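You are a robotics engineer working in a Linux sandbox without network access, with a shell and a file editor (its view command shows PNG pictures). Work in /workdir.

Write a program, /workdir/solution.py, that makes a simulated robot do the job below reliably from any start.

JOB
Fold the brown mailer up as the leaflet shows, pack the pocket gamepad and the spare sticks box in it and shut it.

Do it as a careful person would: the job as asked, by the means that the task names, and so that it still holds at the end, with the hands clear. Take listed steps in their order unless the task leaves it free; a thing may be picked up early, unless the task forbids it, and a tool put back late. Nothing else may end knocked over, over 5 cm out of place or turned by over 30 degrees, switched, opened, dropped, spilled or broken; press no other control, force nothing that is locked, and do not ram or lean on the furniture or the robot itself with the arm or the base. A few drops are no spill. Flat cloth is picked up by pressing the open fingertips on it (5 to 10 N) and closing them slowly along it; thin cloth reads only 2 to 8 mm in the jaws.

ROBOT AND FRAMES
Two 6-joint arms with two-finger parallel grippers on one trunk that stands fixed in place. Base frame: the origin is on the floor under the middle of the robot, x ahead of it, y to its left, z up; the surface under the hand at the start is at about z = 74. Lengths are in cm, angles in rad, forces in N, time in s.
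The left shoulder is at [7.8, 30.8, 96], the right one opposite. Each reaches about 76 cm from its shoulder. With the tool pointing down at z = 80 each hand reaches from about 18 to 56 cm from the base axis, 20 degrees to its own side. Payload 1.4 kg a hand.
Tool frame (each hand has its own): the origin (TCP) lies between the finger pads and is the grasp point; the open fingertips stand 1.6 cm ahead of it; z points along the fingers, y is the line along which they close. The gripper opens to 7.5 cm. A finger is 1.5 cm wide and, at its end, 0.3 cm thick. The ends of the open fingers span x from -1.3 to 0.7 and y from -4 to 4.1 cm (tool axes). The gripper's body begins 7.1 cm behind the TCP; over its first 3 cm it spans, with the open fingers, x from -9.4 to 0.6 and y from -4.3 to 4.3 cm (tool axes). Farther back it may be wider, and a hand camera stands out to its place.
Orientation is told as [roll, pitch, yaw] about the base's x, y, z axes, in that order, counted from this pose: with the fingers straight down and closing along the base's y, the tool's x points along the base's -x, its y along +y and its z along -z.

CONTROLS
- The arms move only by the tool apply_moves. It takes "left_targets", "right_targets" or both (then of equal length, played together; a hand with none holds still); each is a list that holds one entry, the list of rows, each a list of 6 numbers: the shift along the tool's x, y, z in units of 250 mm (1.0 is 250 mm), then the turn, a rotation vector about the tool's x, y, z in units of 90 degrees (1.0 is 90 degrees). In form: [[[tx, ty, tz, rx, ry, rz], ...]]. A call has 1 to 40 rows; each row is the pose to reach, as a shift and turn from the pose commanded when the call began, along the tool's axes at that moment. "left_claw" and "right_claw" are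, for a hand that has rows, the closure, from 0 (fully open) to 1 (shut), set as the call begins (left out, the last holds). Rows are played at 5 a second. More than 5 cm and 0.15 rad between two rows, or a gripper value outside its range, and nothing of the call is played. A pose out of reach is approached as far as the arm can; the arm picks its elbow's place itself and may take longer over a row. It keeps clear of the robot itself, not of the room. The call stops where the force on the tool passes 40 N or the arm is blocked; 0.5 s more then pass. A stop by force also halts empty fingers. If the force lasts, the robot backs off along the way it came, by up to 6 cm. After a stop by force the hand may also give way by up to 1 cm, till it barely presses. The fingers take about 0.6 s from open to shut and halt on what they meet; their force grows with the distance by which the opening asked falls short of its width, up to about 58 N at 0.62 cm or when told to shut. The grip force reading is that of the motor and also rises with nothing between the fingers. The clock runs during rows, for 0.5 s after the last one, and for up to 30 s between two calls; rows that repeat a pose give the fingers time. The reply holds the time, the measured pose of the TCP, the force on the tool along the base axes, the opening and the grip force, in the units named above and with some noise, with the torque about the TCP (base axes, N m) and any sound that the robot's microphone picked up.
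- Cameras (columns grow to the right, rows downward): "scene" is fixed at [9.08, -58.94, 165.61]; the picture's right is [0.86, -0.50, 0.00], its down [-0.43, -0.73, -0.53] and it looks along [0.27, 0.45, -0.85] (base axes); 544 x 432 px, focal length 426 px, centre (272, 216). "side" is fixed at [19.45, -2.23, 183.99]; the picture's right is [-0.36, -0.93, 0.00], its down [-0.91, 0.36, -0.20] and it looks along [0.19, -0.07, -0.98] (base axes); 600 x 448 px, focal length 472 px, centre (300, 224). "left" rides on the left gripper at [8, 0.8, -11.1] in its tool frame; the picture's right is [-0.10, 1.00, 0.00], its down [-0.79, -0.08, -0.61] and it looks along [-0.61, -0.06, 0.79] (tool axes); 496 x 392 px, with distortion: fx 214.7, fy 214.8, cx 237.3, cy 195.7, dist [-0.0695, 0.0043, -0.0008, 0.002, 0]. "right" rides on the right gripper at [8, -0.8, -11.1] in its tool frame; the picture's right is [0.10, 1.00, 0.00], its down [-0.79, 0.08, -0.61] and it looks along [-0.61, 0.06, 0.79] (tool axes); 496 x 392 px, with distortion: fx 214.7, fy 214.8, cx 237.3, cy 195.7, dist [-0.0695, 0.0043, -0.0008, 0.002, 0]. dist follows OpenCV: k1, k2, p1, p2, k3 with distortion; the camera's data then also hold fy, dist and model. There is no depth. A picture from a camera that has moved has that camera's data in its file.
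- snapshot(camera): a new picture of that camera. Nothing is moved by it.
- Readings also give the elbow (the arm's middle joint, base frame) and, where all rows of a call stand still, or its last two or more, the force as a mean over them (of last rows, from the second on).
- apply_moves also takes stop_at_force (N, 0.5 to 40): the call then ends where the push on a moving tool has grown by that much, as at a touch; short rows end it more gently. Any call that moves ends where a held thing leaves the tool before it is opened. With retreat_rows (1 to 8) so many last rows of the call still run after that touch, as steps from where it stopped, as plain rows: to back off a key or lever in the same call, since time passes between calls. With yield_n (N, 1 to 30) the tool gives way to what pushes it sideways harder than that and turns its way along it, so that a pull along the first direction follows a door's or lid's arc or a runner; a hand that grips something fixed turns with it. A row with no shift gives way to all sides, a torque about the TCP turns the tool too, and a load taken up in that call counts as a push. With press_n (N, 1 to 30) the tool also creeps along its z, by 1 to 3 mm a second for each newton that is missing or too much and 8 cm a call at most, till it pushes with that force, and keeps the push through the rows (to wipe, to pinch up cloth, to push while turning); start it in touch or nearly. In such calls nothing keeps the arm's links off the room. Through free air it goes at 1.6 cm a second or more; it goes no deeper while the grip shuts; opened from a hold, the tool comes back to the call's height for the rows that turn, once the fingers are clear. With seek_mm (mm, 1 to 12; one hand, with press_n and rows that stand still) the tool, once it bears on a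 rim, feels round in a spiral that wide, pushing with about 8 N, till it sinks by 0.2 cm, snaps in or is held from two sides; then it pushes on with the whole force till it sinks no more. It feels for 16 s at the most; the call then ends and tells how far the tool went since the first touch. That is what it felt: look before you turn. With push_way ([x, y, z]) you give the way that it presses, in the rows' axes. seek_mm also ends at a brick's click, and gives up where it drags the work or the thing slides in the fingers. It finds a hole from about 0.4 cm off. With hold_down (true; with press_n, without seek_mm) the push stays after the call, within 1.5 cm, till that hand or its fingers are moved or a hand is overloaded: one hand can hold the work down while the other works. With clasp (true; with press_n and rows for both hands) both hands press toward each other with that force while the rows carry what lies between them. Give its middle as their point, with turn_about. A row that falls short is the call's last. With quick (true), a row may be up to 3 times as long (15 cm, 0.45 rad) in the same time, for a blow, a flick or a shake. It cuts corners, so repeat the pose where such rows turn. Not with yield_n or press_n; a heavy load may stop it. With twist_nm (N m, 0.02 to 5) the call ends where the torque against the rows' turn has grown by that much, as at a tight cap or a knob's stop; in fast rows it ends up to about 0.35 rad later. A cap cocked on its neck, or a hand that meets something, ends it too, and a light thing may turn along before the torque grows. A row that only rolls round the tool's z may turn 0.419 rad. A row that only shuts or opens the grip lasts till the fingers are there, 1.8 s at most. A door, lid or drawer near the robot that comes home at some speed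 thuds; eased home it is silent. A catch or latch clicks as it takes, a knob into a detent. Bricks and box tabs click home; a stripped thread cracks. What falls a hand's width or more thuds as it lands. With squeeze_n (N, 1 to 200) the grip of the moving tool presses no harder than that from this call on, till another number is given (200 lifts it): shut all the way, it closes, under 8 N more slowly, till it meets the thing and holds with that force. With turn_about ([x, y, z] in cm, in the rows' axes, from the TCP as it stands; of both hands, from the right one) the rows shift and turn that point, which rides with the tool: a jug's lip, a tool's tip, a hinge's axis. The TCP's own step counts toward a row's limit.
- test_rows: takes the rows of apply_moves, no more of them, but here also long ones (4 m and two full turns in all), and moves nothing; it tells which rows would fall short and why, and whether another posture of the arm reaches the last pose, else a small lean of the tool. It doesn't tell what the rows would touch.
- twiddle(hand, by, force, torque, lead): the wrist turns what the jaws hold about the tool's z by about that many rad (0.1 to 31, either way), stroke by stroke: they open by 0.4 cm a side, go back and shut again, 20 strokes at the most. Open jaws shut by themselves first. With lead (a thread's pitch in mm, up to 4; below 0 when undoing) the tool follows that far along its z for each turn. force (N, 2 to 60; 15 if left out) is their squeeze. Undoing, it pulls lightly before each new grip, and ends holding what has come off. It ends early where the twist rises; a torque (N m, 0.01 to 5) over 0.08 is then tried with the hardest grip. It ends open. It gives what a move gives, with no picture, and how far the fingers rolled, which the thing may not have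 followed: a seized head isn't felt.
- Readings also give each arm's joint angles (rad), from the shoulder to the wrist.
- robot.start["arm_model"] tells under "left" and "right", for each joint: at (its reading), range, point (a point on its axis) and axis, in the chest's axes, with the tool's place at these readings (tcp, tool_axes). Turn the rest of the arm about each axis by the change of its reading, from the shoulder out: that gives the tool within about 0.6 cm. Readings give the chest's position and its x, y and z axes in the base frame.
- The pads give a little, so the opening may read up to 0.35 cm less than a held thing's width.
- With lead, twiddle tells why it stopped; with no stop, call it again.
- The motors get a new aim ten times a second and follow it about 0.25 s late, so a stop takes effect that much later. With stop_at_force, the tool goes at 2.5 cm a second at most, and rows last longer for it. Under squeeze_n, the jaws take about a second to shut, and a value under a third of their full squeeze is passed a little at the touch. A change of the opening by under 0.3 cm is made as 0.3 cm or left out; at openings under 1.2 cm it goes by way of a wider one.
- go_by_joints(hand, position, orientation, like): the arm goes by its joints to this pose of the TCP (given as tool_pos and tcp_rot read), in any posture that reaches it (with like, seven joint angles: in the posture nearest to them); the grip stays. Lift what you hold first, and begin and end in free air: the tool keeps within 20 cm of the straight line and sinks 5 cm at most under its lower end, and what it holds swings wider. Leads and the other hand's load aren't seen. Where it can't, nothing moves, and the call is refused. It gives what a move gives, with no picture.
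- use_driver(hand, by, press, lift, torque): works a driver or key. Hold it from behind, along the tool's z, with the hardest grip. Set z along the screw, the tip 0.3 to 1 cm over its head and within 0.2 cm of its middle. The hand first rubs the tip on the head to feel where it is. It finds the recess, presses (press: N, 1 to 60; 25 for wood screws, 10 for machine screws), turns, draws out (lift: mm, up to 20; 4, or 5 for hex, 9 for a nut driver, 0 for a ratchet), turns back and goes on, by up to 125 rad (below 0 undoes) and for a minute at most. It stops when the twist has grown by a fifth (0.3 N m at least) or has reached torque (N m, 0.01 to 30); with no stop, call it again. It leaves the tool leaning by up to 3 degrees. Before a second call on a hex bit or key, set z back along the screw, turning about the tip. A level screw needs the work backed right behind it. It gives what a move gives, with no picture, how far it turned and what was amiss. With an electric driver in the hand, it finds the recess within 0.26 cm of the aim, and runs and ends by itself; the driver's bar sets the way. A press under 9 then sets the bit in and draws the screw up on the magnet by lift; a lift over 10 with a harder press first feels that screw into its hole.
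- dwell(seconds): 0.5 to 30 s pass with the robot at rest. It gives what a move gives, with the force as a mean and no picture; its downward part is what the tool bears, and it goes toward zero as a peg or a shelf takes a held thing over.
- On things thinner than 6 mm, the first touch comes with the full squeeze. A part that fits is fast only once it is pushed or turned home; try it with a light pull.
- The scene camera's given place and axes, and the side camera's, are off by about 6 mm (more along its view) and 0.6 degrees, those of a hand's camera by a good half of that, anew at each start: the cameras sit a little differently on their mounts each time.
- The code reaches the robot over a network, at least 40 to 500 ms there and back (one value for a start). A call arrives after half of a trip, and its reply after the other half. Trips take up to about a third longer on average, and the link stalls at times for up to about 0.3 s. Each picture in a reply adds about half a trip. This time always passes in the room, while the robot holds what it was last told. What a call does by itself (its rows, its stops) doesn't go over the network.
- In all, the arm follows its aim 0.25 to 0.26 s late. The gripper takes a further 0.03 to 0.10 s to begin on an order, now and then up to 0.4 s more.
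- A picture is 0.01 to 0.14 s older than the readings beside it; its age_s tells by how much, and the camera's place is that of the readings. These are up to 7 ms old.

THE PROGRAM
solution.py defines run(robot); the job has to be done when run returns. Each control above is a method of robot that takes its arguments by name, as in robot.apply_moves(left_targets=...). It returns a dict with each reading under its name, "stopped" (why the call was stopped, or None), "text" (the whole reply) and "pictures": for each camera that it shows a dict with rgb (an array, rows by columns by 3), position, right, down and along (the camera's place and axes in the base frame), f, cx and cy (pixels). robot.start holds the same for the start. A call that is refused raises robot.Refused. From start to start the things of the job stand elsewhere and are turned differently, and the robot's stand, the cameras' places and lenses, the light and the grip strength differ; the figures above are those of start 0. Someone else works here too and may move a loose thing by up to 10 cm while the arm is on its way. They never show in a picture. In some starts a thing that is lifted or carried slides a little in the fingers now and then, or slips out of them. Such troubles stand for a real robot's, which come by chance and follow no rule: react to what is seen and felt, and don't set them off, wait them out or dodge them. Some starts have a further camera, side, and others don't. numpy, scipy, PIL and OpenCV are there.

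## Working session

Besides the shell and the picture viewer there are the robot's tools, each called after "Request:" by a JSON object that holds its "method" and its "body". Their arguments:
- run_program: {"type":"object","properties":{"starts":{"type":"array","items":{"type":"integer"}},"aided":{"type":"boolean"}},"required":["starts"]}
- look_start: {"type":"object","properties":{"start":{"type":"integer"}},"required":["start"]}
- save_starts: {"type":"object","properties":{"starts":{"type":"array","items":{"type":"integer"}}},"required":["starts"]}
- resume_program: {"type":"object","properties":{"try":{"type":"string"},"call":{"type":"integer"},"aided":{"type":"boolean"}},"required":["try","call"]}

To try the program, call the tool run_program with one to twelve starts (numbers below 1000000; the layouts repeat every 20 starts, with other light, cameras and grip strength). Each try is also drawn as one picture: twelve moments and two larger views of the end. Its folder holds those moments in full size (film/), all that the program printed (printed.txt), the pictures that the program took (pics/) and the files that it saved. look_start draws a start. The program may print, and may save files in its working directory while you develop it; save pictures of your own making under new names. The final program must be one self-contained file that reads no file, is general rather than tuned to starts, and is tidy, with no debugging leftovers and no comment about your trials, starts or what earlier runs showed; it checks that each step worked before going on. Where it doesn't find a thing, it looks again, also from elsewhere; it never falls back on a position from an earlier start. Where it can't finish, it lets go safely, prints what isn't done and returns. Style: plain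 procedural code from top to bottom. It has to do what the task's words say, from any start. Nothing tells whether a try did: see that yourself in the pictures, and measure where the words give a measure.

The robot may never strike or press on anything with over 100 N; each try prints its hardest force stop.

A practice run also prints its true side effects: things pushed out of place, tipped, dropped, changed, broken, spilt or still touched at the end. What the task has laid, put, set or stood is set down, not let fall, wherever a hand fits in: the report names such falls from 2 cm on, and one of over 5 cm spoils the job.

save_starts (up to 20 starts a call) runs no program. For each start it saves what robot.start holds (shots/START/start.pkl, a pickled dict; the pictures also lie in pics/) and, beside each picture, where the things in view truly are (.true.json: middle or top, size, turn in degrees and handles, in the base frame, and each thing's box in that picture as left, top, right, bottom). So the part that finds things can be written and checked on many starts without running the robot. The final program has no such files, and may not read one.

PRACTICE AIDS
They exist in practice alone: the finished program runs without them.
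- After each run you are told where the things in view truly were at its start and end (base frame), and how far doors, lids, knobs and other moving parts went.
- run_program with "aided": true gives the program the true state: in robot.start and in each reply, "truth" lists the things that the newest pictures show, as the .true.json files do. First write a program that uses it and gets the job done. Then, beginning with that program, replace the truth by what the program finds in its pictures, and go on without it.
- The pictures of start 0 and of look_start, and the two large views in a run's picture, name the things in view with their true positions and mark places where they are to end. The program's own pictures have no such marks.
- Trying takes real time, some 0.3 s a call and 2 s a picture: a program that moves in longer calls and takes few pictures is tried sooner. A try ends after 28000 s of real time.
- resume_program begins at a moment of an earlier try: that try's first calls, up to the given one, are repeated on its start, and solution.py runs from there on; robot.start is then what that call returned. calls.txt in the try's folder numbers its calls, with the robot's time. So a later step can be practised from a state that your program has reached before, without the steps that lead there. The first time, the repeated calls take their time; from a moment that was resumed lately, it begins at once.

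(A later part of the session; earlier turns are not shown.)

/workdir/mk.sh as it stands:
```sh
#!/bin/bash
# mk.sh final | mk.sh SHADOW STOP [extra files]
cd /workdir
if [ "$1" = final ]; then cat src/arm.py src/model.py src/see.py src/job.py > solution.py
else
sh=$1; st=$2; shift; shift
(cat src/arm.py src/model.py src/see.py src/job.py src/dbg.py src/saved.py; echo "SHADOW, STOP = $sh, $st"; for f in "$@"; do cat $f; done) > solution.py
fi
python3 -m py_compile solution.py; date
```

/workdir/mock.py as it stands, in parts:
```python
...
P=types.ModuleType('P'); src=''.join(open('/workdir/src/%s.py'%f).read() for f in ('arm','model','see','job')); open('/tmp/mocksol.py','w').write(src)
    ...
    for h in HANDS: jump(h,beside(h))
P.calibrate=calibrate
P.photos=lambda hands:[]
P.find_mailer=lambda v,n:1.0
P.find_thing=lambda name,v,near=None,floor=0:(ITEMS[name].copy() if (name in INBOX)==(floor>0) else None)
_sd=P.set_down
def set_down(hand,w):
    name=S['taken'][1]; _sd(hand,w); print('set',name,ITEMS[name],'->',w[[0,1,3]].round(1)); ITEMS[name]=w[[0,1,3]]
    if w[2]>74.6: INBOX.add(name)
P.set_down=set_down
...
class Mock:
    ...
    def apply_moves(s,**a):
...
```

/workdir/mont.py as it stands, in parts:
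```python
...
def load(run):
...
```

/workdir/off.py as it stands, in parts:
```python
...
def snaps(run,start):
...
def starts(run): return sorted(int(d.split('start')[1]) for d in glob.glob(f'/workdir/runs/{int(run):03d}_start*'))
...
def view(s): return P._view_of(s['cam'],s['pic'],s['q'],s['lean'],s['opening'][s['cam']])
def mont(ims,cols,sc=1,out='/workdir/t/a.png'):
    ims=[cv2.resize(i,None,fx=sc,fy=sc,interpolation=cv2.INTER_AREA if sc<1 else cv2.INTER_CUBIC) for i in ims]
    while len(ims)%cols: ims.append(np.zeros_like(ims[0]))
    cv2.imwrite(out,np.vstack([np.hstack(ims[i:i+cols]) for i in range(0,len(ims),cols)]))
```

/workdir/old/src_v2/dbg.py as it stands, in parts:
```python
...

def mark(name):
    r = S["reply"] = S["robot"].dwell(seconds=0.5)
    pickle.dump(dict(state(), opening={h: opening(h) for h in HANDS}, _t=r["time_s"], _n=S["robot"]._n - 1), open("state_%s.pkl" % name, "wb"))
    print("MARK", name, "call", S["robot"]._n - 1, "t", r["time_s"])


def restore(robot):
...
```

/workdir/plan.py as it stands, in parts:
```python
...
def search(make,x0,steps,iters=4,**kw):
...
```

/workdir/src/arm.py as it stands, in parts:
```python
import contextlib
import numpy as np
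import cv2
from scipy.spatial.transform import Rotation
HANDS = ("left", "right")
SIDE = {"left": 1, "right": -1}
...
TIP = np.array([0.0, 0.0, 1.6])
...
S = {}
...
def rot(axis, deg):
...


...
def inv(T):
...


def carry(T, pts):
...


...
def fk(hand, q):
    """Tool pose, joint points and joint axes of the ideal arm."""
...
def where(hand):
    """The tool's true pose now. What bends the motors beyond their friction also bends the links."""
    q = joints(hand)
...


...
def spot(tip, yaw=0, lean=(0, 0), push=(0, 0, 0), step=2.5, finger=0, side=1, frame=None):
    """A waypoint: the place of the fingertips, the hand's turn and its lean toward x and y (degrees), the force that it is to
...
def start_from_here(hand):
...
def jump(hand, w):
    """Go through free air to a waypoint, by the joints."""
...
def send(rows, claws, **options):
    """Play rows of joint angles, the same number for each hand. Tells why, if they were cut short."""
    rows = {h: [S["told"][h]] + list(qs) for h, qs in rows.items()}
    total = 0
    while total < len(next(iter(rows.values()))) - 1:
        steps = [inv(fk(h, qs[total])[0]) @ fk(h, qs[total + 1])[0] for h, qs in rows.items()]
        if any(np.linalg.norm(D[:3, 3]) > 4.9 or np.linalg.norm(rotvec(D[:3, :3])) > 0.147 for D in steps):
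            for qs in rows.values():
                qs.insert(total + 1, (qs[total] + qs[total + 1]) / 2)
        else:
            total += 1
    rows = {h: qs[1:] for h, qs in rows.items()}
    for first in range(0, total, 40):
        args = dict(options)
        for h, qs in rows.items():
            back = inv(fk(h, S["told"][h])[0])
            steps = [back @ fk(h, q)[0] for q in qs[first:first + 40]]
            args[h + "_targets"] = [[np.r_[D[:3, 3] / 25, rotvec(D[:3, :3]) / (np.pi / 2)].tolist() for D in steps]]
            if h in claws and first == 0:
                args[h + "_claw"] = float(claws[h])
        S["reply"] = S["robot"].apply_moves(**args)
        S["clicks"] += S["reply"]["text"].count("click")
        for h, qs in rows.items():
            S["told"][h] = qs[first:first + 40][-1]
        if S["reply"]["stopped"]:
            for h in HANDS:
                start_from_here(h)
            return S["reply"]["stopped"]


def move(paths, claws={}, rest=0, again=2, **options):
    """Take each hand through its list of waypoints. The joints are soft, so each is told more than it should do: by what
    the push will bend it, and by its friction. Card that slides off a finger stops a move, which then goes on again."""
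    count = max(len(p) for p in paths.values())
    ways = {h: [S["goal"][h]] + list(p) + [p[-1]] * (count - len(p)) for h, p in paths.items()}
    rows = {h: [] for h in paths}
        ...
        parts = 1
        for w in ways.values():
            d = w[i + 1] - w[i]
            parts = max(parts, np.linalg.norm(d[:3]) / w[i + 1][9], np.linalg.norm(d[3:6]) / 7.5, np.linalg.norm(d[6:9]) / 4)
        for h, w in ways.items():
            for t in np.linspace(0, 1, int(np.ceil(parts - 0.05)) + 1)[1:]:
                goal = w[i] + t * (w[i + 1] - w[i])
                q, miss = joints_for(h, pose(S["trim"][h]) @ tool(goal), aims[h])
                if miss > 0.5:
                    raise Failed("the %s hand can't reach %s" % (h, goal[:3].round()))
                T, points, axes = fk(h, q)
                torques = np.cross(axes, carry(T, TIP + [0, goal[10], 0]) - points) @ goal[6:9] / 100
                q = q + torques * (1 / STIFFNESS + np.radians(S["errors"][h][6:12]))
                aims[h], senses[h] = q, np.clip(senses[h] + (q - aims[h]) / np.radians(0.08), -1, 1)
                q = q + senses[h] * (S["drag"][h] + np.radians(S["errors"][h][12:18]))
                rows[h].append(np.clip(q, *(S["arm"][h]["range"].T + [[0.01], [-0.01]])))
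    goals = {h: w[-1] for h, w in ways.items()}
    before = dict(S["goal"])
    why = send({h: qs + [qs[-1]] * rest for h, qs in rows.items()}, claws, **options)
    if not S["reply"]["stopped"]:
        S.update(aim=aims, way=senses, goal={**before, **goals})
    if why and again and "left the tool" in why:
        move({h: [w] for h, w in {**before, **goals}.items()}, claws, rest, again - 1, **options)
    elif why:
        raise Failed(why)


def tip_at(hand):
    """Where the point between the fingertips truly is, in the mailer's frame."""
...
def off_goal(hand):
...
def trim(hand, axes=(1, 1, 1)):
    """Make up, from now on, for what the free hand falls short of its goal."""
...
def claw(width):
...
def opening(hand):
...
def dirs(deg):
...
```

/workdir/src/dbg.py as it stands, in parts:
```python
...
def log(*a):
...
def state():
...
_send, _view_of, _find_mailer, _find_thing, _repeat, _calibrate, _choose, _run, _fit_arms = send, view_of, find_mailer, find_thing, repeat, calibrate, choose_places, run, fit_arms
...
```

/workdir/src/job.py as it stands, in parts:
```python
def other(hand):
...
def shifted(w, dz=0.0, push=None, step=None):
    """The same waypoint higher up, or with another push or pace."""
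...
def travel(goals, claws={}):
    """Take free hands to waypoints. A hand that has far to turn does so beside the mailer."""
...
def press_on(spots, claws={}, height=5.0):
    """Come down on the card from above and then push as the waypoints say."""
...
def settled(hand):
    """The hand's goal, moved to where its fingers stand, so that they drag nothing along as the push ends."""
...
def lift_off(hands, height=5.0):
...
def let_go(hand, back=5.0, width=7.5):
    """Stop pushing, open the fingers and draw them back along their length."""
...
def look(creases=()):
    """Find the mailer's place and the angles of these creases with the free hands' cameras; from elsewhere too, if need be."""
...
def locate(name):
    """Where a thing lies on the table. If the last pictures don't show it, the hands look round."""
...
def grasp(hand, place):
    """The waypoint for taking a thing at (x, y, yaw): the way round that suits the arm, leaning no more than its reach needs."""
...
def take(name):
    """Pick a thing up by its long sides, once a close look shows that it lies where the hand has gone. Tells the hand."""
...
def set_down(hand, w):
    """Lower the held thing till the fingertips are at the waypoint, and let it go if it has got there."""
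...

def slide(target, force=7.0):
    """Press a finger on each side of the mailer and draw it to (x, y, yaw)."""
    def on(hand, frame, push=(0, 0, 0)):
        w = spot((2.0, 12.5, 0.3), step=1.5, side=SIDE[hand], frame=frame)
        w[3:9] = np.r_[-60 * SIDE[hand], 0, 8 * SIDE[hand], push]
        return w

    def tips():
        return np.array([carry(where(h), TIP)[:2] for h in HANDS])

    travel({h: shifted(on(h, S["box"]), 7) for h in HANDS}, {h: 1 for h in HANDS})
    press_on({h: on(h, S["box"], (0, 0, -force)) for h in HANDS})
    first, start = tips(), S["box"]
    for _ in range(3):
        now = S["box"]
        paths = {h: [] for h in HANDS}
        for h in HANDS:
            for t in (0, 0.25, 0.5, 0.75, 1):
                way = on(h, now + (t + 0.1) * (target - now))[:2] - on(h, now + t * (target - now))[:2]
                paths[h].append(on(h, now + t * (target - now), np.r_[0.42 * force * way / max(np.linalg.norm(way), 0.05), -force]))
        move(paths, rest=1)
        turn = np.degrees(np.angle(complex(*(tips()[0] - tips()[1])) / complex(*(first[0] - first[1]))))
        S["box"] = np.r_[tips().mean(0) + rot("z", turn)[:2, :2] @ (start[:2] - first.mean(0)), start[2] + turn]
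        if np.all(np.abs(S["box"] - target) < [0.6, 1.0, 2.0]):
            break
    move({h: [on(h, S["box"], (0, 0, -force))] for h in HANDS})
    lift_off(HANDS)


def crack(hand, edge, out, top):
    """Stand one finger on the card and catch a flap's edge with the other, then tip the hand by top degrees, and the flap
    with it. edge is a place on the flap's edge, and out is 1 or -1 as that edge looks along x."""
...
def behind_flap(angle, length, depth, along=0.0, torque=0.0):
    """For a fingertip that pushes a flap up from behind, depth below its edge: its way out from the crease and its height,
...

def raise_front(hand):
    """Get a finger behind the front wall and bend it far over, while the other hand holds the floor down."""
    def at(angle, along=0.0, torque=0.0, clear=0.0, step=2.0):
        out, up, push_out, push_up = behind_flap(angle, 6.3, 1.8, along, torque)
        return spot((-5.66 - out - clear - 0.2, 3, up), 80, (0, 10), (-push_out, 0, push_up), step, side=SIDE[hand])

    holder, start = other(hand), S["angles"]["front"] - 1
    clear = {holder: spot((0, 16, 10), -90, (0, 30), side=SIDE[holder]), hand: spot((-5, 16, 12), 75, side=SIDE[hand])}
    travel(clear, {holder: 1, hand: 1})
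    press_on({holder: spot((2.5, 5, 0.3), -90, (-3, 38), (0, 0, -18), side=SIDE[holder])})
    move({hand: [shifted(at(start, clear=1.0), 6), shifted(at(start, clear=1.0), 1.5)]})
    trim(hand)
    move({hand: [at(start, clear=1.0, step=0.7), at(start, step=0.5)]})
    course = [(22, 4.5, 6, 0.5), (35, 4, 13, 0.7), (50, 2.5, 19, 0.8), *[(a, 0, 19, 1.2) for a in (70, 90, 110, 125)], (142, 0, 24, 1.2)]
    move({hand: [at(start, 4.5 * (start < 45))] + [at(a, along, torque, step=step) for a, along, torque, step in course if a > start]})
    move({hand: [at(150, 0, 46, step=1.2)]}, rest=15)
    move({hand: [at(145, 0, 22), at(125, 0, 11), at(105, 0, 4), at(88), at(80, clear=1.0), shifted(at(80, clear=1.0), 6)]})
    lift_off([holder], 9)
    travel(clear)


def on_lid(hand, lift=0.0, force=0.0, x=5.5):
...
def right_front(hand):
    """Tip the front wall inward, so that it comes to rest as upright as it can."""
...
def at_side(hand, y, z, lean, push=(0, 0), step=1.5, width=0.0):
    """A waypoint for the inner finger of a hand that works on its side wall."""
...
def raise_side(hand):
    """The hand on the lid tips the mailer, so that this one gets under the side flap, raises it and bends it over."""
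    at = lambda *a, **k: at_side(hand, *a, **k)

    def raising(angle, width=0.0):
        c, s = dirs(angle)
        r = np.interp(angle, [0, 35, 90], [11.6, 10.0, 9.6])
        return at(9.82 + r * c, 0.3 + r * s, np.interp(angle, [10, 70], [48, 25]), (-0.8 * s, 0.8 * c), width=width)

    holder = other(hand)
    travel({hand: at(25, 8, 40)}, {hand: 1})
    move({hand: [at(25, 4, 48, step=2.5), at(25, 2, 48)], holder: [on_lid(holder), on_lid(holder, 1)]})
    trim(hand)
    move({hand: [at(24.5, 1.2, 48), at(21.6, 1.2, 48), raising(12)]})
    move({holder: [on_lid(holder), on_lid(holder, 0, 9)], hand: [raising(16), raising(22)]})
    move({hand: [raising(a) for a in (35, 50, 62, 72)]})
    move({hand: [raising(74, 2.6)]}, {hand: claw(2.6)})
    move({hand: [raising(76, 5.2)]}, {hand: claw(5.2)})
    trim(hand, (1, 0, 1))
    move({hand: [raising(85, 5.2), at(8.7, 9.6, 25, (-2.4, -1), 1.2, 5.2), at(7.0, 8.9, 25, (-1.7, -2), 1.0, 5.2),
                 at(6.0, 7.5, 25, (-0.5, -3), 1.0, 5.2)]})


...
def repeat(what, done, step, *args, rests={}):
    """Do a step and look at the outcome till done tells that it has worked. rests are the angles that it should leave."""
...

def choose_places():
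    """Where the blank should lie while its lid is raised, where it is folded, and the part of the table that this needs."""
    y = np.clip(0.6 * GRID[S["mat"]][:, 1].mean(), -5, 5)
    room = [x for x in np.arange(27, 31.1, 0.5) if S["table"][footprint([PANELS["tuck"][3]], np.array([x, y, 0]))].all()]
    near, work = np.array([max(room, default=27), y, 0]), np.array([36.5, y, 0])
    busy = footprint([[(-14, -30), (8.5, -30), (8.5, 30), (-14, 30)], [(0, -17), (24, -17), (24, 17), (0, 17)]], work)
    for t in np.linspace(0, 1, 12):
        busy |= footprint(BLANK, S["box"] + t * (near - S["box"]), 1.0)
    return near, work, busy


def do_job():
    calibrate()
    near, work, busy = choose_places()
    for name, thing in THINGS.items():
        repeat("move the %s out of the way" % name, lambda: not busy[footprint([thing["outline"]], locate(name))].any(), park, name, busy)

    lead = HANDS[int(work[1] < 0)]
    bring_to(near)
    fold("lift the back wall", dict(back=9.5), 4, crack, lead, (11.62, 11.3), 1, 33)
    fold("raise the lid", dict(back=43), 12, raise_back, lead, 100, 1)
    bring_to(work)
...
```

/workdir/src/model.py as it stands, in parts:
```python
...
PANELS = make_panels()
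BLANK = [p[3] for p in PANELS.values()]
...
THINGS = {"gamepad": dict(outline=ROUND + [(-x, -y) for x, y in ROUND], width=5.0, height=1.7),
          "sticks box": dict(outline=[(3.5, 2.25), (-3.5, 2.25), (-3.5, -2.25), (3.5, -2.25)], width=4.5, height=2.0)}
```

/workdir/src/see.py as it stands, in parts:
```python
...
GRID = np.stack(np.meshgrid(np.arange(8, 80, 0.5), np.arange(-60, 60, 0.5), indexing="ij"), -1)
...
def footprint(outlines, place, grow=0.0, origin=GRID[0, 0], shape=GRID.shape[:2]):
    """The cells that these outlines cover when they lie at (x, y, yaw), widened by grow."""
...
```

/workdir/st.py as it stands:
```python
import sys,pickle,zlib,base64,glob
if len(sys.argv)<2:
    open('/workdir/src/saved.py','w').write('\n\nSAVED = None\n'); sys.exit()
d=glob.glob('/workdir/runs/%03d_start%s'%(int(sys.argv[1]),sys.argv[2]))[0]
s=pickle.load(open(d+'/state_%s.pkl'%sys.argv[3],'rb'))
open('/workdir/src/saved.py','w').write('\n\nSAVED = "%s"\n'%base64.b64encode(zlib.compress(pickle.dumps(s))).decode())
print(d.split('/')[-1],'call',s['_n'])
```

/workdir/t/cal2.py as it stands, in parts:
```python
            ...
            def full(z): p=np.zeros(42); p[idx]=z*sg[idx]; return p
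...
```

```bash
cd /workdir && cat > t/ed.py <<'EOF'
A,J,E,M,G='/workdir/src/arm.py','/workdir/src/job.py','/workdir/src/see.py','/workdir/src/model.py','/workdir/src/dbg.py'
def sub(f,a,b,n=1):
    s=open(f).read(); assert s.count(a)>=1,(f,a); assert n==0 or s.count(a)==n,(s.count(a),a); open(f,'w').write(s.replace(a,b))
def func(f,name,text):
    """replace a whole top-level function"""
    s=open(f).read(); i=s.index('\ndef %s('%name)+1; j=s.find('\n\n\n',i); j=len(s) if j<0 else j
    open(f,'w').write(s[:i]+text.strip('\n')+(s[j:] if j<len(s) else '\n')) if text else open(f,'w').write(s[:i]+s[j+3:])
EOF
python3 - <<'EOF'
import sys; sys.path.insert(0,'/workdir/t')
from ed import *
func(J,'slide','''
def slide(target, force=7.0):
    """Press a finger on each side of the mailer and draw it to (x, y, yaw), harder and harder till it is there."""
    def on(hand, frame, push=(0, 0, 0)):
        w = spot((2.0, 12.5, 0.3), step=1.5, side=SIDE[hand], frame=frame)
        w[3:9] = np.r_[-60 * SIDE[hand], 0, 8 * SIDE[hand], push]
        return w

    def tips():
        return np.array([carry(where(h), TIP)[:2] for h in HANDS])

    travel({h: shifted(on(h, S["box"]), 7) for h in HANDS}, {h: 1 for h in HANDS})
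    press_on({h: on(h, S["box"], (0, 0, -force)) for h in HANDS})
    first, start = tips(), S["box"]
    slack = {h: off_goal(h)[:2] for h in HANDS}
    for drag in (0.75, 0.9, 1.05, 1.2, 1.4):
        now = S["box"]
        paths = {h: [] for h in HANDS}
        for h in HANDS:
            for t in (0, 0.25, 0.5, 0.75, 1):
                way = on(h, now + (t + 0.1) * (target - now))[:2] - on(h, now + t * (target - now))[:2]
                w = on(h, now + t * (target - now), np.r_[drag * force * way / max(np.linalg.norm(way), 0.05), -force])
                paths[h].append(w + np.r_[slack[h], np.zeros(9)])
        move(paths, rest=1)
        turn = np.degrees(np.angle(complex(*(tips()[0] - tips()[1])) / complex(*(first[0] - first[1]))))
        S["box"] = np.r_[tips().mean(0) + rot("z", turn)[:2, :2] @ (start[:2] - first.mean(0)), start[2] + turn]
        if np.all(np.abs(S["box"] - target) < [0.5, 0.9, 1.8]):
            break
    move({h: [shifted(settled(h), 0, (0, 0, -force))] for h in HANDS})
    lift_off(HANDS)
''')
func(J,'raise_front','''
def raise_front(hand):
    """Get a finger behind the front wall and bend it far over, while the other hand holds the floor down."""
    def at(angle, along=0.0, torque=0.0, clear=0.0, step=2.0):
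        out, up, push_out, push_up = behind_flap(angle, 6.3, 1.8, along, torque)
        return spot((-5.86 - out - clear, 2.6, up + 0.3), -90, (0, 32), (-push_out, 0, push_up), step, side=SIDE[hand])

    holder, start = other(hand), S["angles"]["front"] - 1
    clear = {h: spot((x, 15, 10), -90, (0, 30), side=SIDE[h]) for h, x in ((holder, 0), (hand, -8))}
    travel(clear, {holder: 1, hand: 1})
    press_on({holder: spot((2.5, 4, 0.3), -90, (-3, 38), (0, 0, -16), side=SIDE[holder])})
    move({hand: [shifted(at(start, clear=1.0), 6), shifted(at(start, clear=1.0), 1.5)]})
    trim(hand)
    move({hand: [at(start, clear=1.0, step=0.7), at(start, step=0.5)]})
    course = [(22, 3.5, 6, 0.5), (35, 3, 12, 0.7), (50, 1.8, 18, 0.8), *[(a, 0, 19, 1.2) for a in (70, 90, 110, 125)], (142, 0, 24, 1.2)]
    move({hand: [at(start, 3.5 * (start < 45))] + [at(a, along, torque, step=step) for a, along, torque, step in course if a > start]})
    move({hand: [at(152, 0, 48, step=1.2)]}, rest=15)
    move({hand: [at(145, 0, 22), at(125, 0, 11), at(105, 0, 4), at(88), at(80, clear=1.0), shifted(at(80, clear=1.0), 6)]})
    lift_off([holder], 9)
    travel(clear)
''')
func(J,'park','''
def better_place(name, busy):
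    """A place (x, y, yaw) nearby with more room for a thing that is in the way; None if it isn't, or there is none."""
    places = {n: locate(n) for n in THINGS}
    shapes = {n: footprint([THINGS[n]["outline"]], places[n]) for n in THINGS}
    others = (S["mat"] & ~S["free"] & ~widened(shapes[name], 3)) | shapes[[n for n in THINGS if n != name][0]]
    here = distance_to(busy)[shapes[name]].min() - 2.2
    if here > -1:
        return None
    room = np.min([distance_to(busy) - 2.2, distance_to(others) - 2.2, distance_to(~S["mat"]) - 0.5], 0)
    side = np.sign(places[name][1] - S["box"][1])
    reach = np.linalg.norm(GRID - (6, 30 * side), axis=-1)
    toil = 0.03 * np.linalg.norm(GRID - places[name][:2], axis=-1) + 0.15 * np.maximum(abs(reach - 35) - 11, 0) + 9 * (side * GRID[..., 1] < 5)
    found = []
    for turn in range(-90, 90, 15):
        kernel = footprint([THINGS[name]["outline"]], np.array([0, 0, places[name][2] + turn]), 0, np.full(2, -7), (29, 29))
        least = cv2.erode(np.minimum(room, 0.5), np.uint8(kernel))
        cell = np.unravel_index(np.argmax(least - toil), toil.shape)
        found.append((least[cell] - toil[cell] - abs(turn) / 400, least[cell], *GRID[cell], places[name][2] + turn))
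    return np.array(max(found)[2:]) if max(found)[1] > here + 0.7 else None


def park(name, busy):
    place = better_place(name, busy)
    hand = take(name)
    set_down(hand, grasp(hand, place))
''')
func(J,'choose_places','''
def choose_places():
    """Where the blank should lie while its lid is raised, where it is folded, and the part of the table that this needs."""
    def area(x0, x1, y):
        return [(x0, -y), (x1, -y), (x1, y), (x0, y)]

    y = np.clip(0.6 * GRID[S["mat"]][:, 1].mean() - 1, -5, 5)
    room = [x for x in np.arange(27, 31.1, 0.5) if S["table"][footprint([PANELS["tuck"][3]], np.array([x, y, 0]))].all()]
    near, work = np.array([max(room, default=27), y, 0]), np.array([37.5, y, 0])
    busy = footprint([area(-6, 6, 23.5), area(-6, 0, 28), area(-10, 12, 17)], work) | footprint([area(20, 25, 13)], near)
    for t in np.linspace(0, 1, 12):
        busy |= footprint(BLANK, S["box"] + t * (near - S["box"])) | footprint([area(-6, 6, 23.5)], near + t * (work - near))
    return near, work, busy
''')
sub(J,'''    for name, thing in THINGS.items():
        repeat("move the %s out of the way" % name, lambda: not busy[footprint([thing["outline"]], locate(name))].any(), park, name, busy)
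''','''    for name in THINGS:
        repeat("move the %s out of the way" % name, lambda: better_place(name, busy) is None, park, name, busy)
''')
func(E,'widened','''
def distance_to(cells):
    return cv2.distanceTransform(np.uint8(~cells), cv2.DIST_L2, 5) / 2


def widened(cells, by):
    return distance_to(cells) <= by
''')
EOF
cat > t/c7.py <<'EOF'
import sys; sys.path.insert(0,'/workdir')
from off import *
ims=[]
for n in starts(59):
    d=f'/workdir/runs/059_start{n}'
    st=pickle.load(open(d+'/state_1.pkl','rb')); s=snaps(59,n)[17]
    S.clear(); S.update(st)
    near,work,busy=P._choose()
    T={k:v[[0,1,3]] for k,v in s['things'].items()}
    P.locate=lambda n:T[n]
    im=np.zeros(GRID.shape[:2]+(3,),np.uint8)+40
    im[S['mat']]=(90,90,90); im[S['table']]=(130,130,130); im[S['free']]=(200,150,90)
    im[busy]=im[busy]*0.6+np.array([0,0,90])
    for k in THINGS:
        im[footprint([THINGS[k]['outline']],T[k])]=(0,130,0)
        for _ in range(3):
            p=better_place(k,busy)
            if p is None: break
            print(n,k,T[k],'->',p, distance_to(busy)[footprint([THINGS[k]['outline']],p)].min()); 
            b=footprint([THINGS[k]['outline']],T[k]); S['free']=S['free']|widened(b,2); T[k]=p
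            im[footprint([THINGS[k]['outline']],p)]=(0,255,0)
    for sg in (1,-1):
        r=np.linalg.norm(GRID-(6,30*sg),axis=-1); im[(abs(r-47)<0.3)]=255
    im=cv2.resize(im[::-1,::-1],None,fx=2,fy=2,interpolation=cv2.INTER_NEAREST)
    cv2.putText(im,f'{n} near {near[0]:.0f} y {near[1]:.1f}',(5,20),0,0.6,(255,255,255),2); ims.append(im)
mont(ims,3)
EOF
python3 st.py; ./mk.sh 1 99; python3 t/c7.py
```

```text
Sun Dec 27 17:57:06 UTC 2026
0 gamepad [  46.7   14.8 -161. ] -> [  46.5   24.  -176. ] 3.0
1 gamepad [  49.6   25.4 -104. ] -> [ 51.  26. -74.] 2.6969
2 gamepad [41.6 34.6 82. ] -> [43.5 35.  82. ] 3.0
2 sticks box [ 40.7 -21.1 -69. ] -> [ 50.  -21.5 -69. ] 3.0
4 sticks box [ 49.7 -18.  -78. ] -> [ 50.5 -21.  -78. ] 2.8969
7 gamepad [ 39.   28.8 -94. ] -> [ 41.5  31.5 -64. ] 2.8969
7 sticks box [  42.5  -26.8 -122. ] -> [  42.5  -31.  -122. ] 3.0
10 sticks box [ 47.5 -12.3 -97. ] -> [ 49. -19. -97.] 3.0
12 gamepad [  43.8   21.8 -158. ] -> [  46.   27. -158.] 3.0
15 gamepad [ 43.1  25.2 -94. ] -> [ 42.5  27.5 -34. ] 2.6969
15 sticks box [  43.7  -27.6 -105. ] -> [  48.5  -28.5 -105. ] 2.6969
```

View /workdir/t/a.png

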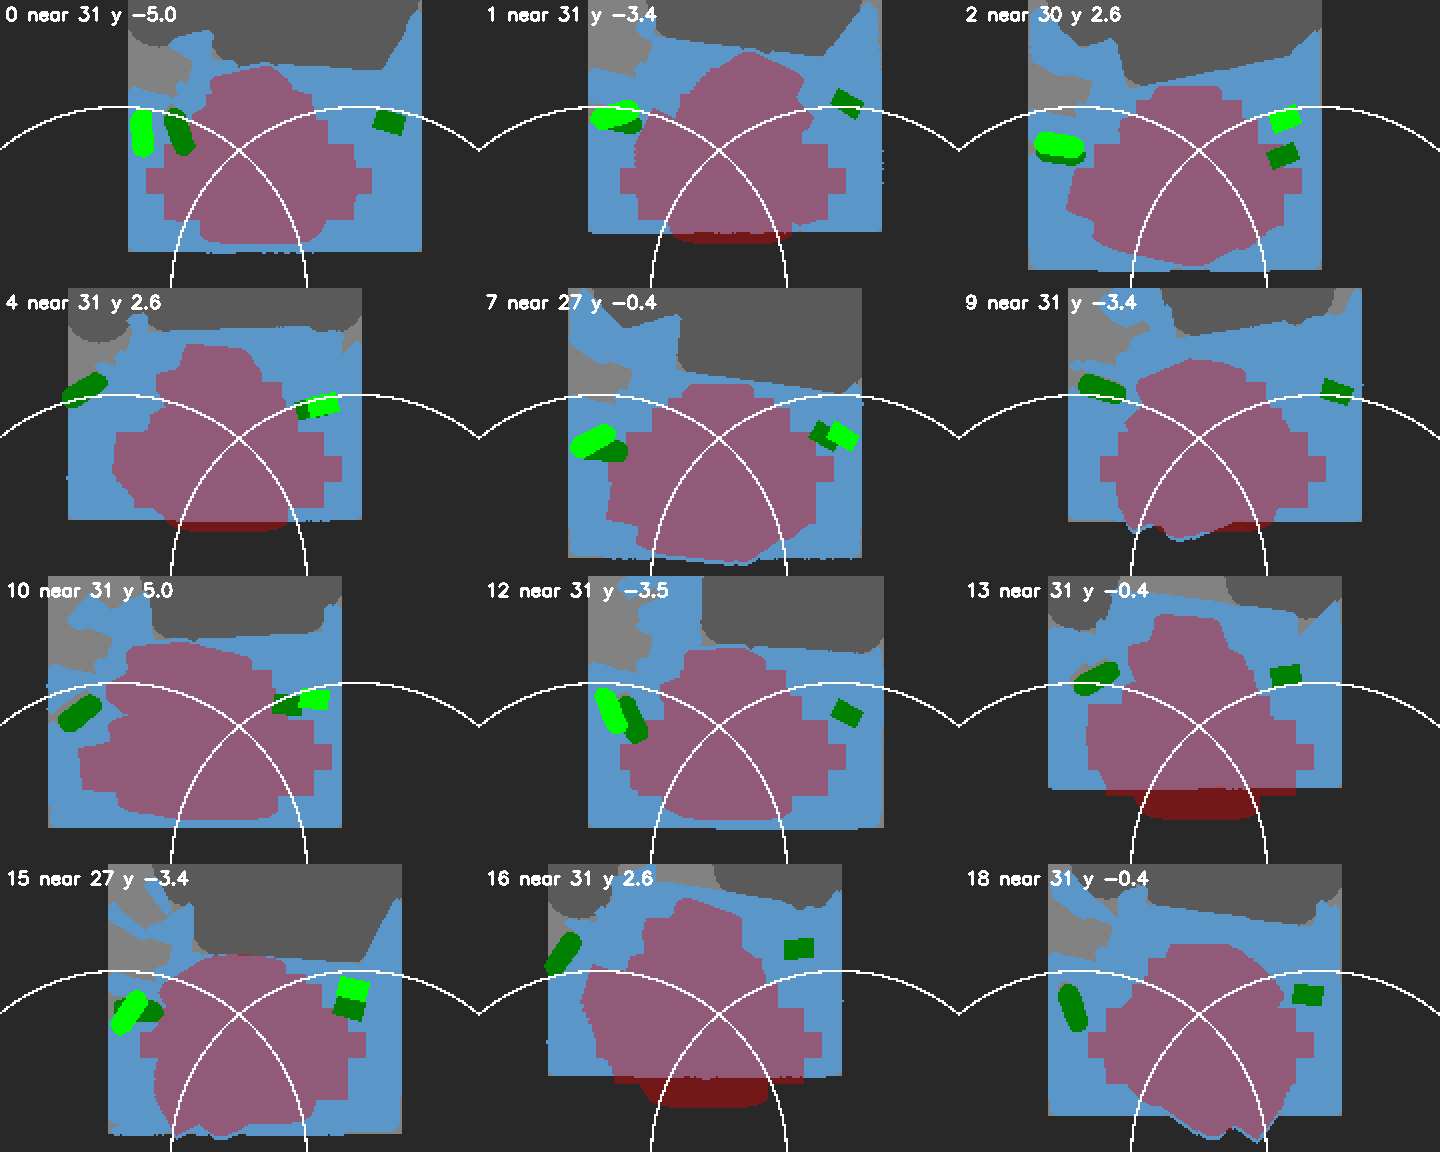

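```bash
cd /workdir && python3 - <<'EOF'
import sys; sys.path.insert(0,'/workdir/t')
from ed import *
sub('/workdir/mock.py',"P.calibrate=calibrate\n","""P.calibrate=calibrate
_cp=P.choose_places
def cp():
    near,work,busy=_cp()
    if 'W' in os.environ: work=np.array([float(v) for v in os.environ['W'].split(',')]); near[1]=work[1]
    return near,work,busy
P.choose_places=cp
""")
EOF
(for w in 39,5,0 39,-5,0 37,-5,0; do echo "== $w"; W=$w python3 mock.py 13; done > t/m1.txt 2>&1 &
for w in 40.5,0,0 38,3,8 38,3,-8; do echo "== $w"; W=$w python3 mock.py 13; done > t/m2.txt 2>&1; wait); cat t/m1.txt t/m2.txt | cut -c1-170
```

```text
== 39,5,0
set gamepad [ 54.   25.6 118. ] -> [ 40.2   5.7 -90. ]
set sticks box [ 54.8 -21.9 -82. ] -> [40.2  4.3 90. ]
shut the lid: the right hand can't reach [48.  2. 96.]; trying again
EXC RuntimeError('withdraw') None travel:700<shut_lid:1209
layout 13 mock: time 559 calls 238
  NEAR set_down:834<put_in:876 left card 0.4 j6 tuck
  NEAR set_down:838<put_in:876 left card 0.4 j6 tuck
  NEAR set_down:839<put_in:876 left card 0.6 j6 tuck
== 39,-5,0
set gamepad [ 54.   25.6 118. ] -> [ 40.2  -4.3 -90. ]
set sticks box [ 54.8 -21.9 -82. ] -> [40.2 -5.7 90. ]
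layout 13 mock: time 588 calls 252
  NEAR put_in:874 right card 0.3 f2+1 wingR
  NEAR set_down:834<put_in:876 right card 0.4 j6 tuck
  NEAR set_down:838<put_in:876 right card 0.4 j6 tuck
  NEAR set_down:839<put_in:876 right card 0.6 j6 tuck
  NEAR take:808<put_in:871 right card 0.3 f2+1 wingR
  NEAR travel:700<release:1024<shut_lid:1216 right card 0.5 plate tuck
== 37,-5,0
set gamepad [ 54.   25.6 118. ] -> [ 38.2  -4.3 -90. ]
set sticks box [ 54.8 -21.9 -82. ] -> [38.2 -5.7 90. ]
layout 13 mock: time 587 calls 252
  NEAR latch_side:1129<fold_side:1143 left trunk 1.3 caml
  NEAR latch_side:1129<fold_side:1143 right trunk 1.4 camr
  NEAR put_in:874 right card 0.7 f2+1 wingR
  NEAR set_down:834<put_in:876 right card 0.5 j6 tuck
  NEAR set_down:838<put_in:876 right card 0.5 j6 tuck
  NEAR travel:700<release:1024<shut_lid:1216 right card 0.3 plate tuck
== 40.5,0,0
lift the front wall: the left hand can't reach [39.  5. 78.]; trying again
EXC RuntimeError('withdraw') None let_go:725<crack:948
layout 13 mock: time 110 calls 44
== 38,3,8
set gamepad [ 54.   25.6 118. ] -> [ 39.1   3.9 -82. ]
set sticks box [ 54.8 -21.9 -82. ] -> [39.3  2.5 98. ]
layout 13 mock: time 587 calls 252
  NEAR latch_side:1129<fold_side:1143 left trunk 1.0 caml
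  NEAR set_down:834<put_in:876 right card 0.4 j6 tuck
  NEAR set_down:838<put_in:876 right card 0.4 j6 tuck
  NEAR set_down:839<put_in:876 right card 0.6 j6 tuck
== 38,3,-8
fold the back wall up: the left hand can't reach [57. 11. 90.]; trying again
EXC RuntimeError('withdraw') None press_on:708<raise_back:978
layout 13 mock: time 158 calls 60
```

```bash
cd /workdir && python3 - <<'EOF'
import sys; sys.path.insert(0,'/workdir/t')
from ed import *
sub(A,"if miss > 0.5:","if miss > 2:")
sub(J,"""    move({holder: [on_lid(holder), on_lid(holder, 0, 9)], hand: [raising(16), raising(22)]})
""","""    move({holder: [on_lid(holder), on_lid(holder, 0, 9)], hand: [raising(16), raising(22)]})
    S["box"] = S["box"] + rot("z", S["box"][2]) @ (0, 0.6 * SIDE[holder], 0)  # it comes down a little nearer to the holding hand
""")
s=open(G).read()
s+='''

def mark(name):
    pickle.dump(dict(state(), _n=S["robot"]._n - 1, opening={h: opening(h) for h in HANDS}), open("state_%s.pkl" % name, "wb"))
    log("MARK", name, "call", S["robot"]._n - 1)
'''
open(G,'w').write(s)
EOF
python3 st.py 59 16 12; cat > t/x2.py <<'EOF'


def do_job():
    hand = "left"
    right_front(hand)
    raise_side(hand)
    mark("r")
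    latch_side(hand)
    look()
    R = S["robot"]
    jump("left", spot((-11, 18, 4), 0, (-25, 0)))
    log("A", S["reply"]["left_tool_pos"])
    r = R.apply_moves(left_targets=[[[k * 1.5 / 25, 0, k * 0.7 / 25, 0, 0, 0] for k in range(1, 6)]])
    log("B", r["left_tool_pos"], [l for l in r["text"].split("\n") if "reach" in l or "command" in l])
    r = R.apply_moves(left_targets=[[[-k * 1.5 / 25, 0, -k * 0.7 / 25, 0, 0, 0] for k in range(1, 6)]])
    log("C", r["left_tool_pos"])


def latch_side(hand):
    at = lambda *a: at_side(hand, *a)
    S["clicks"] = 0
    move({hand: [at(6.9, 6.9, 25, (0, -3), 0.6, 3.9)]}, {hand: claw(3.9)})
    move({hand: [at(7.8, 6.8, 30, (0, -4), 0.6, 2.7)]}, {hand: claw(2.7)})
    move({hand: [at(8.3, 6.7, 33, (-1, -4), 0.6, 1.9)]}, {hand: claw(1.9)})
    move({hand: [at(8.3, 6.5, 33, (-1, -8), 0.6, 1.9)]})
    move({hand: [at(8.3, 6.3, 33, (-1, -12), 0.6, 1.9)]})
    move({hand: [at(8.3, 6.0, 30, (-1, -15), 0.6, 1.9)]}, rest=5)
    move({hand: [at(8.0, 6.0, 25, (0, -6), 0.6, 2.7)]}, {hand: claw(2.7)})
    move({hand: [at(7.7, 5.5, 22, (0, -6), 0.4, 2.7), at(7.6, 4.3, 12, (0, -4), 0.6, 2.7), at(7.6, 2.8, 0, (0, -2), 0.6, 2.7)]})
    move({hand: [at(9.45, 2.8, 0)]}, {hand: 1}, rest=4, squeeze_n=200)
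    for squeeze, push in ((8, 8), (8, 12), (12, 16)):
        move({hand: [at(9.45, 2.8, 0, (0, -push))]}, {hand: 1}, rest=2, squeeze_n=squeeze)
        if S["clicks"] or tip_at(hand)[2] < 1.2:
            break
    let_go(hand, 7, 3.0)
EOF
./mk.sh 1 99 t/x2.py
```

```text
059_start16 call 203
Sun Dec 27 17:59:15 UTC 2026
```

Request:
{"method": "resume_program", "body": {"try": "059_start16", "call": 203, "aided": true}}

```text
start 16: the program ran to its end; ended at 386 s after 34 calls; force stops 0; side effects: pk mailer lid is still touched; pk mailer right dust is still touched; picture: runs/062_start16/film.png
truly, at the start (base frame, cm): brown mailer middle [42.1, 11.4, 74.1], turned -109.0 degrees; pocket gamepad middle [57.1, 39.0, 74.8], turned -34.0 degrees; brown mailer inside top [42.5, 11.3, 74.3], turned -109.0 degrees; spare sticks box middle [58.4, -20.0, 75.0], turned -87.0 degrees; battery cell middle [56.3, -39.4, 74.9], turned -90.0 degrees; battery cell middle [60.3, -39.4, 74.9], turned -90.0 degrees; brown mailer left front ear middle [37.9, 25.6, 74.1], turned to -0.0 degrees (shut 90.0, open 0.0); inner parts tray middle [61.5, -39.4, 74.4], turned -90.0 degrees; lower shell middle [58.1, -57.0, 75.8], turned -90.0 degrees; speaker middle [63.7, -39.4, 74.9], turned -90.0 degrees; brown mailer right inner wall middle [35.5, -7.4, 74.1], turned to 0.0 degrees (shut 90.0, open 0.0); brown mailer left inner wall middle [48.7, 30.2, 74.1], turned to 0.0 degrees (shut 90.0, open 0.0); brown mailer left wall top middle [47.6, 27.0, 74.1], turned to 0.0 degrees (shut 90.0, open 0.0); rumble motor middle [67.1, -42.0, 75.4], turned -90.0 degrees; brown mailer left outer wall middle [46.4, 23.7, 74.1], turned to -0.0 degrees (shut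 90.0, open 0.0); rumble motor middle [67.1, -36.8, 75.4], turned -90.0 degrees
truly, at the end (base frame, cm): brown mailer middle [36.1, 3.4, 74.2], turned -91.0 degrees; pocket gamepad middle [57.1, 39.0, 74.8], turned -34.0 degrees; brown mailer inside top [36.5, 3.4, 74.3], turned -91.0 degrees; spare sticks box middle [58.4, -20.0, 75.0], turned -87.0 degrees; brown mailer right lid wing middle [41.4, -7.7, 86.0], turned to 0.4 degrees (shut 90.0, open 0.0); brown mailer lid middle [41.7, 3.3, 85.9], turned to 2.2 degrees (shut 90.0, open 0.0); brown mailer left wall top middle [36.4, 17.2, 79.4], turned to 37.6 degrees (shut 90.0, open 0.0); brown mailer right back ear middle [39.0, -6.3, 77.2], turned to 87.5 degrees (shut 90.0, open 0.0); brown mailer left inner wall middle [36.3, 14.3, 81.0], turned to 67.0 degrees (shut 90.0, open 0.0); brown mailer left front ear middle [32.6, 13.4, 77.5], turned to 80.1 degrees (shut 90.0, open 0.0); brown mailer left outer wall middle [36.3, 15.2, 76.6], turned to 51.4 degrees (shut 90.0, open 0.0); brown mailer tuck flap middle [41.5, 3.3, 94.2], turned to -0.5 degrees (shut 90.0, open 0.0); brown mailer back wall middle [41.8, 3.3, 77.3], turned to 89.3 degrees (shut 90.0, open 0.0); brown mailer right front ear middle [32.2, -6.3, 77.5], turned to 83.2 degrees (shut 90.0, open 0.0); brown mailer left lid wing middle [41.9, 14.3, 86.0], turned to -1.0 degrees (shut 90.0, open 0.0); brown mailer right outer wall middle [35.8, -9.6, 74.2], turned to 0.5 degrees (shut 90.0, open 0.0)
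truly, parts that move: brown mailer left front ear turns from 90 (shut) to 0 (open) degrees: -0 at the start, -24.7 to 142.5 on the way, 80.1 at the end; brown mailer right inner wall turns from 90 (shut) to 0 (open) degrees: 0 at the start, 0 to 0.9 on the way, 0.4 at the end; brown mailer left inner wall turns from 90 (shut) to 0 (open) degrees: 0 at the start, -0.1 to 115.2 on the way, 67 at the end; brown mailer left wall top turns from 90 (shut) to 0 (open) degrees: 0 at the start, 0 to 70.5 on the way, 37.6 at the end; brown mailer left outer wall turns from 90 (shut) to 0 (open) degrees: -0 at the start, -0.1 to 90.4 on the way, 51.4 at the end; brown mailer right wall top turns from 90 (shut) to 0 (open) degrees: 0 at the start, -0.8 to 0.6 on the way, 0.5 at the end; brown mailer right outer wall turns from 90 (shut) to 0 (open) degrees: -0 at the start, -0 to 2.6 on the way, 0.5 at the end; brown mailer right front ear turns from 90 (shut) to 0 (open) degrees: -0 at the start, -24.7 to 148.2 on the way, 83.2 at the end
The mailer is folded, packed and shut.
```

```bash
cd /workdir && cat runs/062_start16/log.txt | cut -c1-280 | sed -n '5,99p'
```

```text
6 350 raise_side:1099<do_job:1519 BOX(36.0,3.7,-2.0,7.0) err(-0.0,0.4,1.4) back=86 outerR=3 | l(-2.7,25.1,1.6) off(0.3,0.1,-6.4) F(-0,-0,2) w0.00 r(5.2,-8.6,12.7) off(-0.5,-0.9,1.2) F(3,0,-1) w0.23 
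7 352 raise_side:1101<do_job:1519 BOX(36.6,2.8,-2.0,6.0) err(-0.6,1.3,1.4) innerL=4 outerL=6 topL=4 | l(-2.3,20.8,2.7) off(0.7,-4.2,0.7) F(2,4,-1) w0.00 
8 353 raise_side:1102<do_job:1519 BOX(36.3,3.3,-2.0,0.0) err(-0.3,0.8,1.4) back=91 innerL=12 lid=1 outerL=14 outerR=1 topL=13 | r(5.4,-7.9,11.3) off(-0.1,0.9,-1.7) F(-2,-4,14) w0.23 l(-2.4,20.1,4.3) off(0.6,-0.6,1.7) F(2,4,-0) w0.00 
9 355 raise_side:1104<do_job:1519  frontL=83 innerL=6 outerL=64 topL=20 | l(-2.7,12.8,9.9) off(0.2,-7.4,5.6) F(4,2,-0) w0.00 
10 357 raise_side:1105<do_job:1519  outerL=69 | l(-2.6,13.7,9.1) off(0.4,0.9,-0.4) F(-1,0,1) w2.60 
11 357 raise_side:1106<do_job:1519  frontL=85 innerL=5 outerL=72 topL=18 | l(-2.7,13.2,9.3) off(0.3,0.7,-0.3) F(-0,0,2) w5.20 
12 359 raise_side:1108<do_job:1519  backL=90 front=80 frontL=91 innerL=44 outerL=90 topL=50 | l(-3.2,6.5,7.0) off(-0.3,-5.7,-2.8) F(1,2,5) w5.20 
MARK r call 12
13 360 latch_side:1535<do_job:1521  frontL=88 outerL=84 topL=66 | l(-3.1,6.7,6.6) off(-0.1,0.7,-0.9) F(1,-1,3) w3.91 
14 361 latch_side:1536<do_job:1521  innerL=52 | l(-3.1,7.6,6.5) off(-0.1,0.7,-0.4) F(1,-2,4) w2.76 
15 363 latch_side:1537<do_job:1521  innerL=79 outerL=88 topL=61 | l(-3.1,9.3,5.5) off(0.0,0.0,0.0) F(-1,1,-0) w1.86 stopped in row 1 (left hand): the held thing left the tool; the commanded pose is now the measured one
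16 364 latch_side:1537<do_job:1521   | l(-3.1,9.3,5.5) off(-0.0,-0.0,-0.0) F(1,1,3) w1.86 r(5.4,-7.4,11.3) off(-0.1,-0.0,-0.1) F(-2,-3,15) w0.23 
17 365 latch_side:1538<do_job:1521  innerL=83 topL=65 | l(-3.1,8.5,5.8) off(-0.1,0.2,-0.9) F(0,-2,8) w1.84 
18 366 latch_side:1539<do_job:1521  topL=68 | l(-3.3,8.4,5.7) off(-0.3,0.1,-0.8) F(3,-1,13) w1.89 
19 367 latch_side:1540<do_job:1521  innerL=82 topL=70 | l(-3.4,8.2,5.4) off(-0.4,-0.1,-0.9) F(1,-0,15) w1.91 
20 368 latch_side:1541<do_job:1521  topL=65 | l(-4.0,8.4,4.9) off(-1.0,0.1,-1.1) F(1,-2,-1) w2.74 
21 370 latch_side:1542<do_job:1521  innerL=92 | l(-3.7,7.2,2.4) off(-0.7,-0.8,-3.6) F(-2,2,1) w2.74 
22 372 latch_side:1543<do_job:1521  frontL=90 innerL=113 outerL=90 topL=67 | l(-3.7,8.2,2.4) off(-0.7,0.6,-0.4) F(1,-2,-2) w0.85 
23 374 latch_side:1545<do_job:1521  front=82 | l(-3.7,9.4,2.4) off(-0.7,-0.0,-0.4) F(1,-2,11) w0.90 
24 375 latch_side:1545<do_job:1521   | l(-3.8,9.4,2.3) off(-0.8,-0.1,-0.5) F(1,-0,14) w0.90 
25 376 latch_side:1545<do_job:1521   | l(-3.9,9.4,1.7) off(-0.9,-0.0,-1.1) F(0,-2,14) w0.92 
26 378 let_go:724<latch_side:1548 BOX(36.1,3.4,-1.0,2.0) err(-0.1,0.1,0.4) innerL=115 lid=2 topL=60 | l(-3.9,9.3,2.4) off(-0.9,-0.1,-0.4) F(0,1,-3) w1.27 
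27 379 let_go:725<latch_side:1548 BOX(36.2,3.4,-2.0,0.0) err(-0.2,0.1,1.4) back=89 innerL=103 topL=55 | l(-3.6,9.0,2.9) off(0.1,-0.4,0.1) F(-1,-0,-2) w2.99 
28 380 let_go:726<latch_side:1548  backL=87 frontL=80 innerL=67 outerL=51 topL=38 | l(-5.7,9.5,9.5) off(-2.0,0.1,6.7) F(-1,2,-3) w2.97 
29 381 travel:700<look:764   | l(-1.3,22.9,14.6) off(4.5,13.5,5.1) F(-4,-0,-1) w2.97 
  LOOK [0] share 0.63 box (37.0,2.2,-3.0) err (0.87,-1.19,-1.99) back=91/89 front=70/82 FIXBOX FIXinnerL FIXfront FIXouterL FIXtopL
A [24.92, 21.15, 79.69]
B [24.1, 21.28, 78.94] ["left hand out of reach, approached as far as the arm can: row 1 (row 1: the arm would meet the robot's body; short by 0.5 cm and 0.0 rad)"]
C [29.77, 20.44, 84.48]
END 383.9
```

```bash
cd /workdir && python3 - <<'EOF'
import sys; sys.path.insert(0,'/workdir/t')
from ed import *
sub(A,'''    goals = {h: w[-1] for h, w in ways.items()}
    before = dict(S["goal"])
    why = send({h: qs + [qs[-1]] * rest for h, qs in rows.items()}, claws, **options)
    if not S["reply"]["stopped"]:
        S.update(aim=aims, way=senses, goal={**before, **goals})
    if why and again and "left the tool" in why:
        move({h: [w] for h, w in {**before, **goals}.items()}, claws, rest, again - 1, **options)
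''','''    goals = {**S["goal"], **{h: w[-1] for h, w in ways.items()}}
    S.update(aim=aims, way=senses, goal=dict(goals))
    why = send({h: qs + [qs[-1]] * rest for h, qs in rows.items()}, claws, **options)
    if why and again and "left the tool" in why:
        move({h: [w] for h, w in goals.items()}, claws, rest, again - 1, **options)
''')
sub(A,'''    rows = {h: qs[1:] for h, qs in rows.items()}
    for first in range(0, total, 40):
        args = dict(options)
        for h, qs in rows.items():
            back = inv(fk(h, S["told"][h])[0])
            steps = [back @ fk(h, q)[0] for q in qs[first:first + 40]]
''','''    for first in range(0, total, 40):
        args = dict(options)
        for h, qs in rows.items():
            back = inv(fk(h, qs[first])[0])
            steps = [back @ fk(h, q)[0] for q in qs[first + 1:first + 41]]
''')
sub(A,'''        for h, qs in rows.items():
            S["told"][h] = qs[first:first + 40][-1]
        if S["reply"]["stopped"]:
            for h in HANDS:
                start_from_here(h)
            return S["reply"]["stopped"]
''','''        if S["reply"]["stopped"]:
            for h in HANDS:
                start_from_here(h)
            return S["reply"]["stopped"]
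        short = re.search(r"out of reach.*?row (\\d+).*", S["reply"]["text"])
        for h, qs in rows.items():
            k = first + int(short[1]) if short else min(first + 40, total)
            S["told"][h] = (qs[k - 1] + qs[k]) / 2 if short else qs[k]
        if short:
            return short[0]
''')
sub(A,"import contextlib\n","import contextlib\nimport re\n")
EOF
cat > t/x2.py <<'EOF'


def do_job():
    hand = "left"
    right_front(hand)
    raise_side(hand)
    latch_side(hand)
    look()


def raise_side(hand):
    at = lambda *a, **k: at_side(hand, *a, **k)

    def raising(angle, width=0.0, r=None):
        c, s = dirs(angle)
        r = r or np.interp(angle, [0, 35, 90], [11.6, 10.0, 9.6])
        return at(9.82 + r * c, 0.3 + r * s, np.interp(angle, [10, 70], [48, 25]), (-0.8 * s, 0.8 * c), width=width)

    holder = other(hand)
    travel({hand: at(25, 8, 40)}, {hand: 1})
    move({hand: [at(25, 4, 48, step=2.5), at(25, 2, 48)], holder: [on_lid(holder), on_lid(holder, 1)]})
    trim(hand)
    move({hand: [at(24.5, 1.2, 48), at(21.6, 1.2, 48), raising(12)]})
    move({holder: [on_lid(holder), on_lid(holder, 0, 9)], hand: [raising(16), raising(22)]})
    S["box"] = S["box"] + rot("z", S["box"][2]) @ (0, 0.6 * SIDE[holder], 0)
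    move({hand: [raising(a) for a in (35, 50, 62)]})
    move({hand: [raising(64, 2.0, 9.0)]}, {hand: claw(2.0)})
    move({hand: [raising(66, 3.9, 8.0)]}, {hand: claw(3.9)})
    move({hand: [raising(78, 3.9, 7.9)]})
    trim(hand, (1, 0, 1))
    move({hand: [raising(86, 3.9, 7.9)]})
    mark("r")


def latch_side(hand):
    at = lambda *a: at_side(hand, *a)

    def arc(angle, r=1.8):
        c, s = dirs(angle)
        force = (8 + 0.04 * angle) / r
        return at(9.82 - r * s + 0.2 * c, 6.46 + r * c + 0.2 * s, 25, (-force * c - 1.5, -force * s), 0.6, 3.9)

    S["clicks"] = 0
    for a in (0, 20, 40, 60, 80, 100, 115):
        move({hand: [arc(a)]})
    move({hand: [at(7.9, 6.0, 25, (0, -7), 0.6, 2.7)]}, {hand: claw(2.7)})
    move({hand: [at(7.7, 5.5, 22, (0, -6), 0.4, 2.7), at(7.6, 4.3, 12, (0, -4), 0.6, 2.7), at(7.6, 2.8, 0, (0, -2), 0.6, 2.7)]})
    move({hand: [at(9.45, 2.8, 0)]}, {hand: 1}, rest=4, squeeze_n=200)
    for squeeze, push in ((8, 8), (8, 12), (12, 16)):
        move({hand: [at(9.45, 2.8, 0, (0, -push))]}, {hand: 1}, rest=2, squeeze_n=squeeze)
        if S["clicks"] or tip_at(hand)[2] < 1.2:
            break
    let_go(hand, 7, 3.0)
EOF
./mk.sh 1 99 t/x2.py
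```

```text
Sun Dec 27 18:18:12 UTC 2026
```

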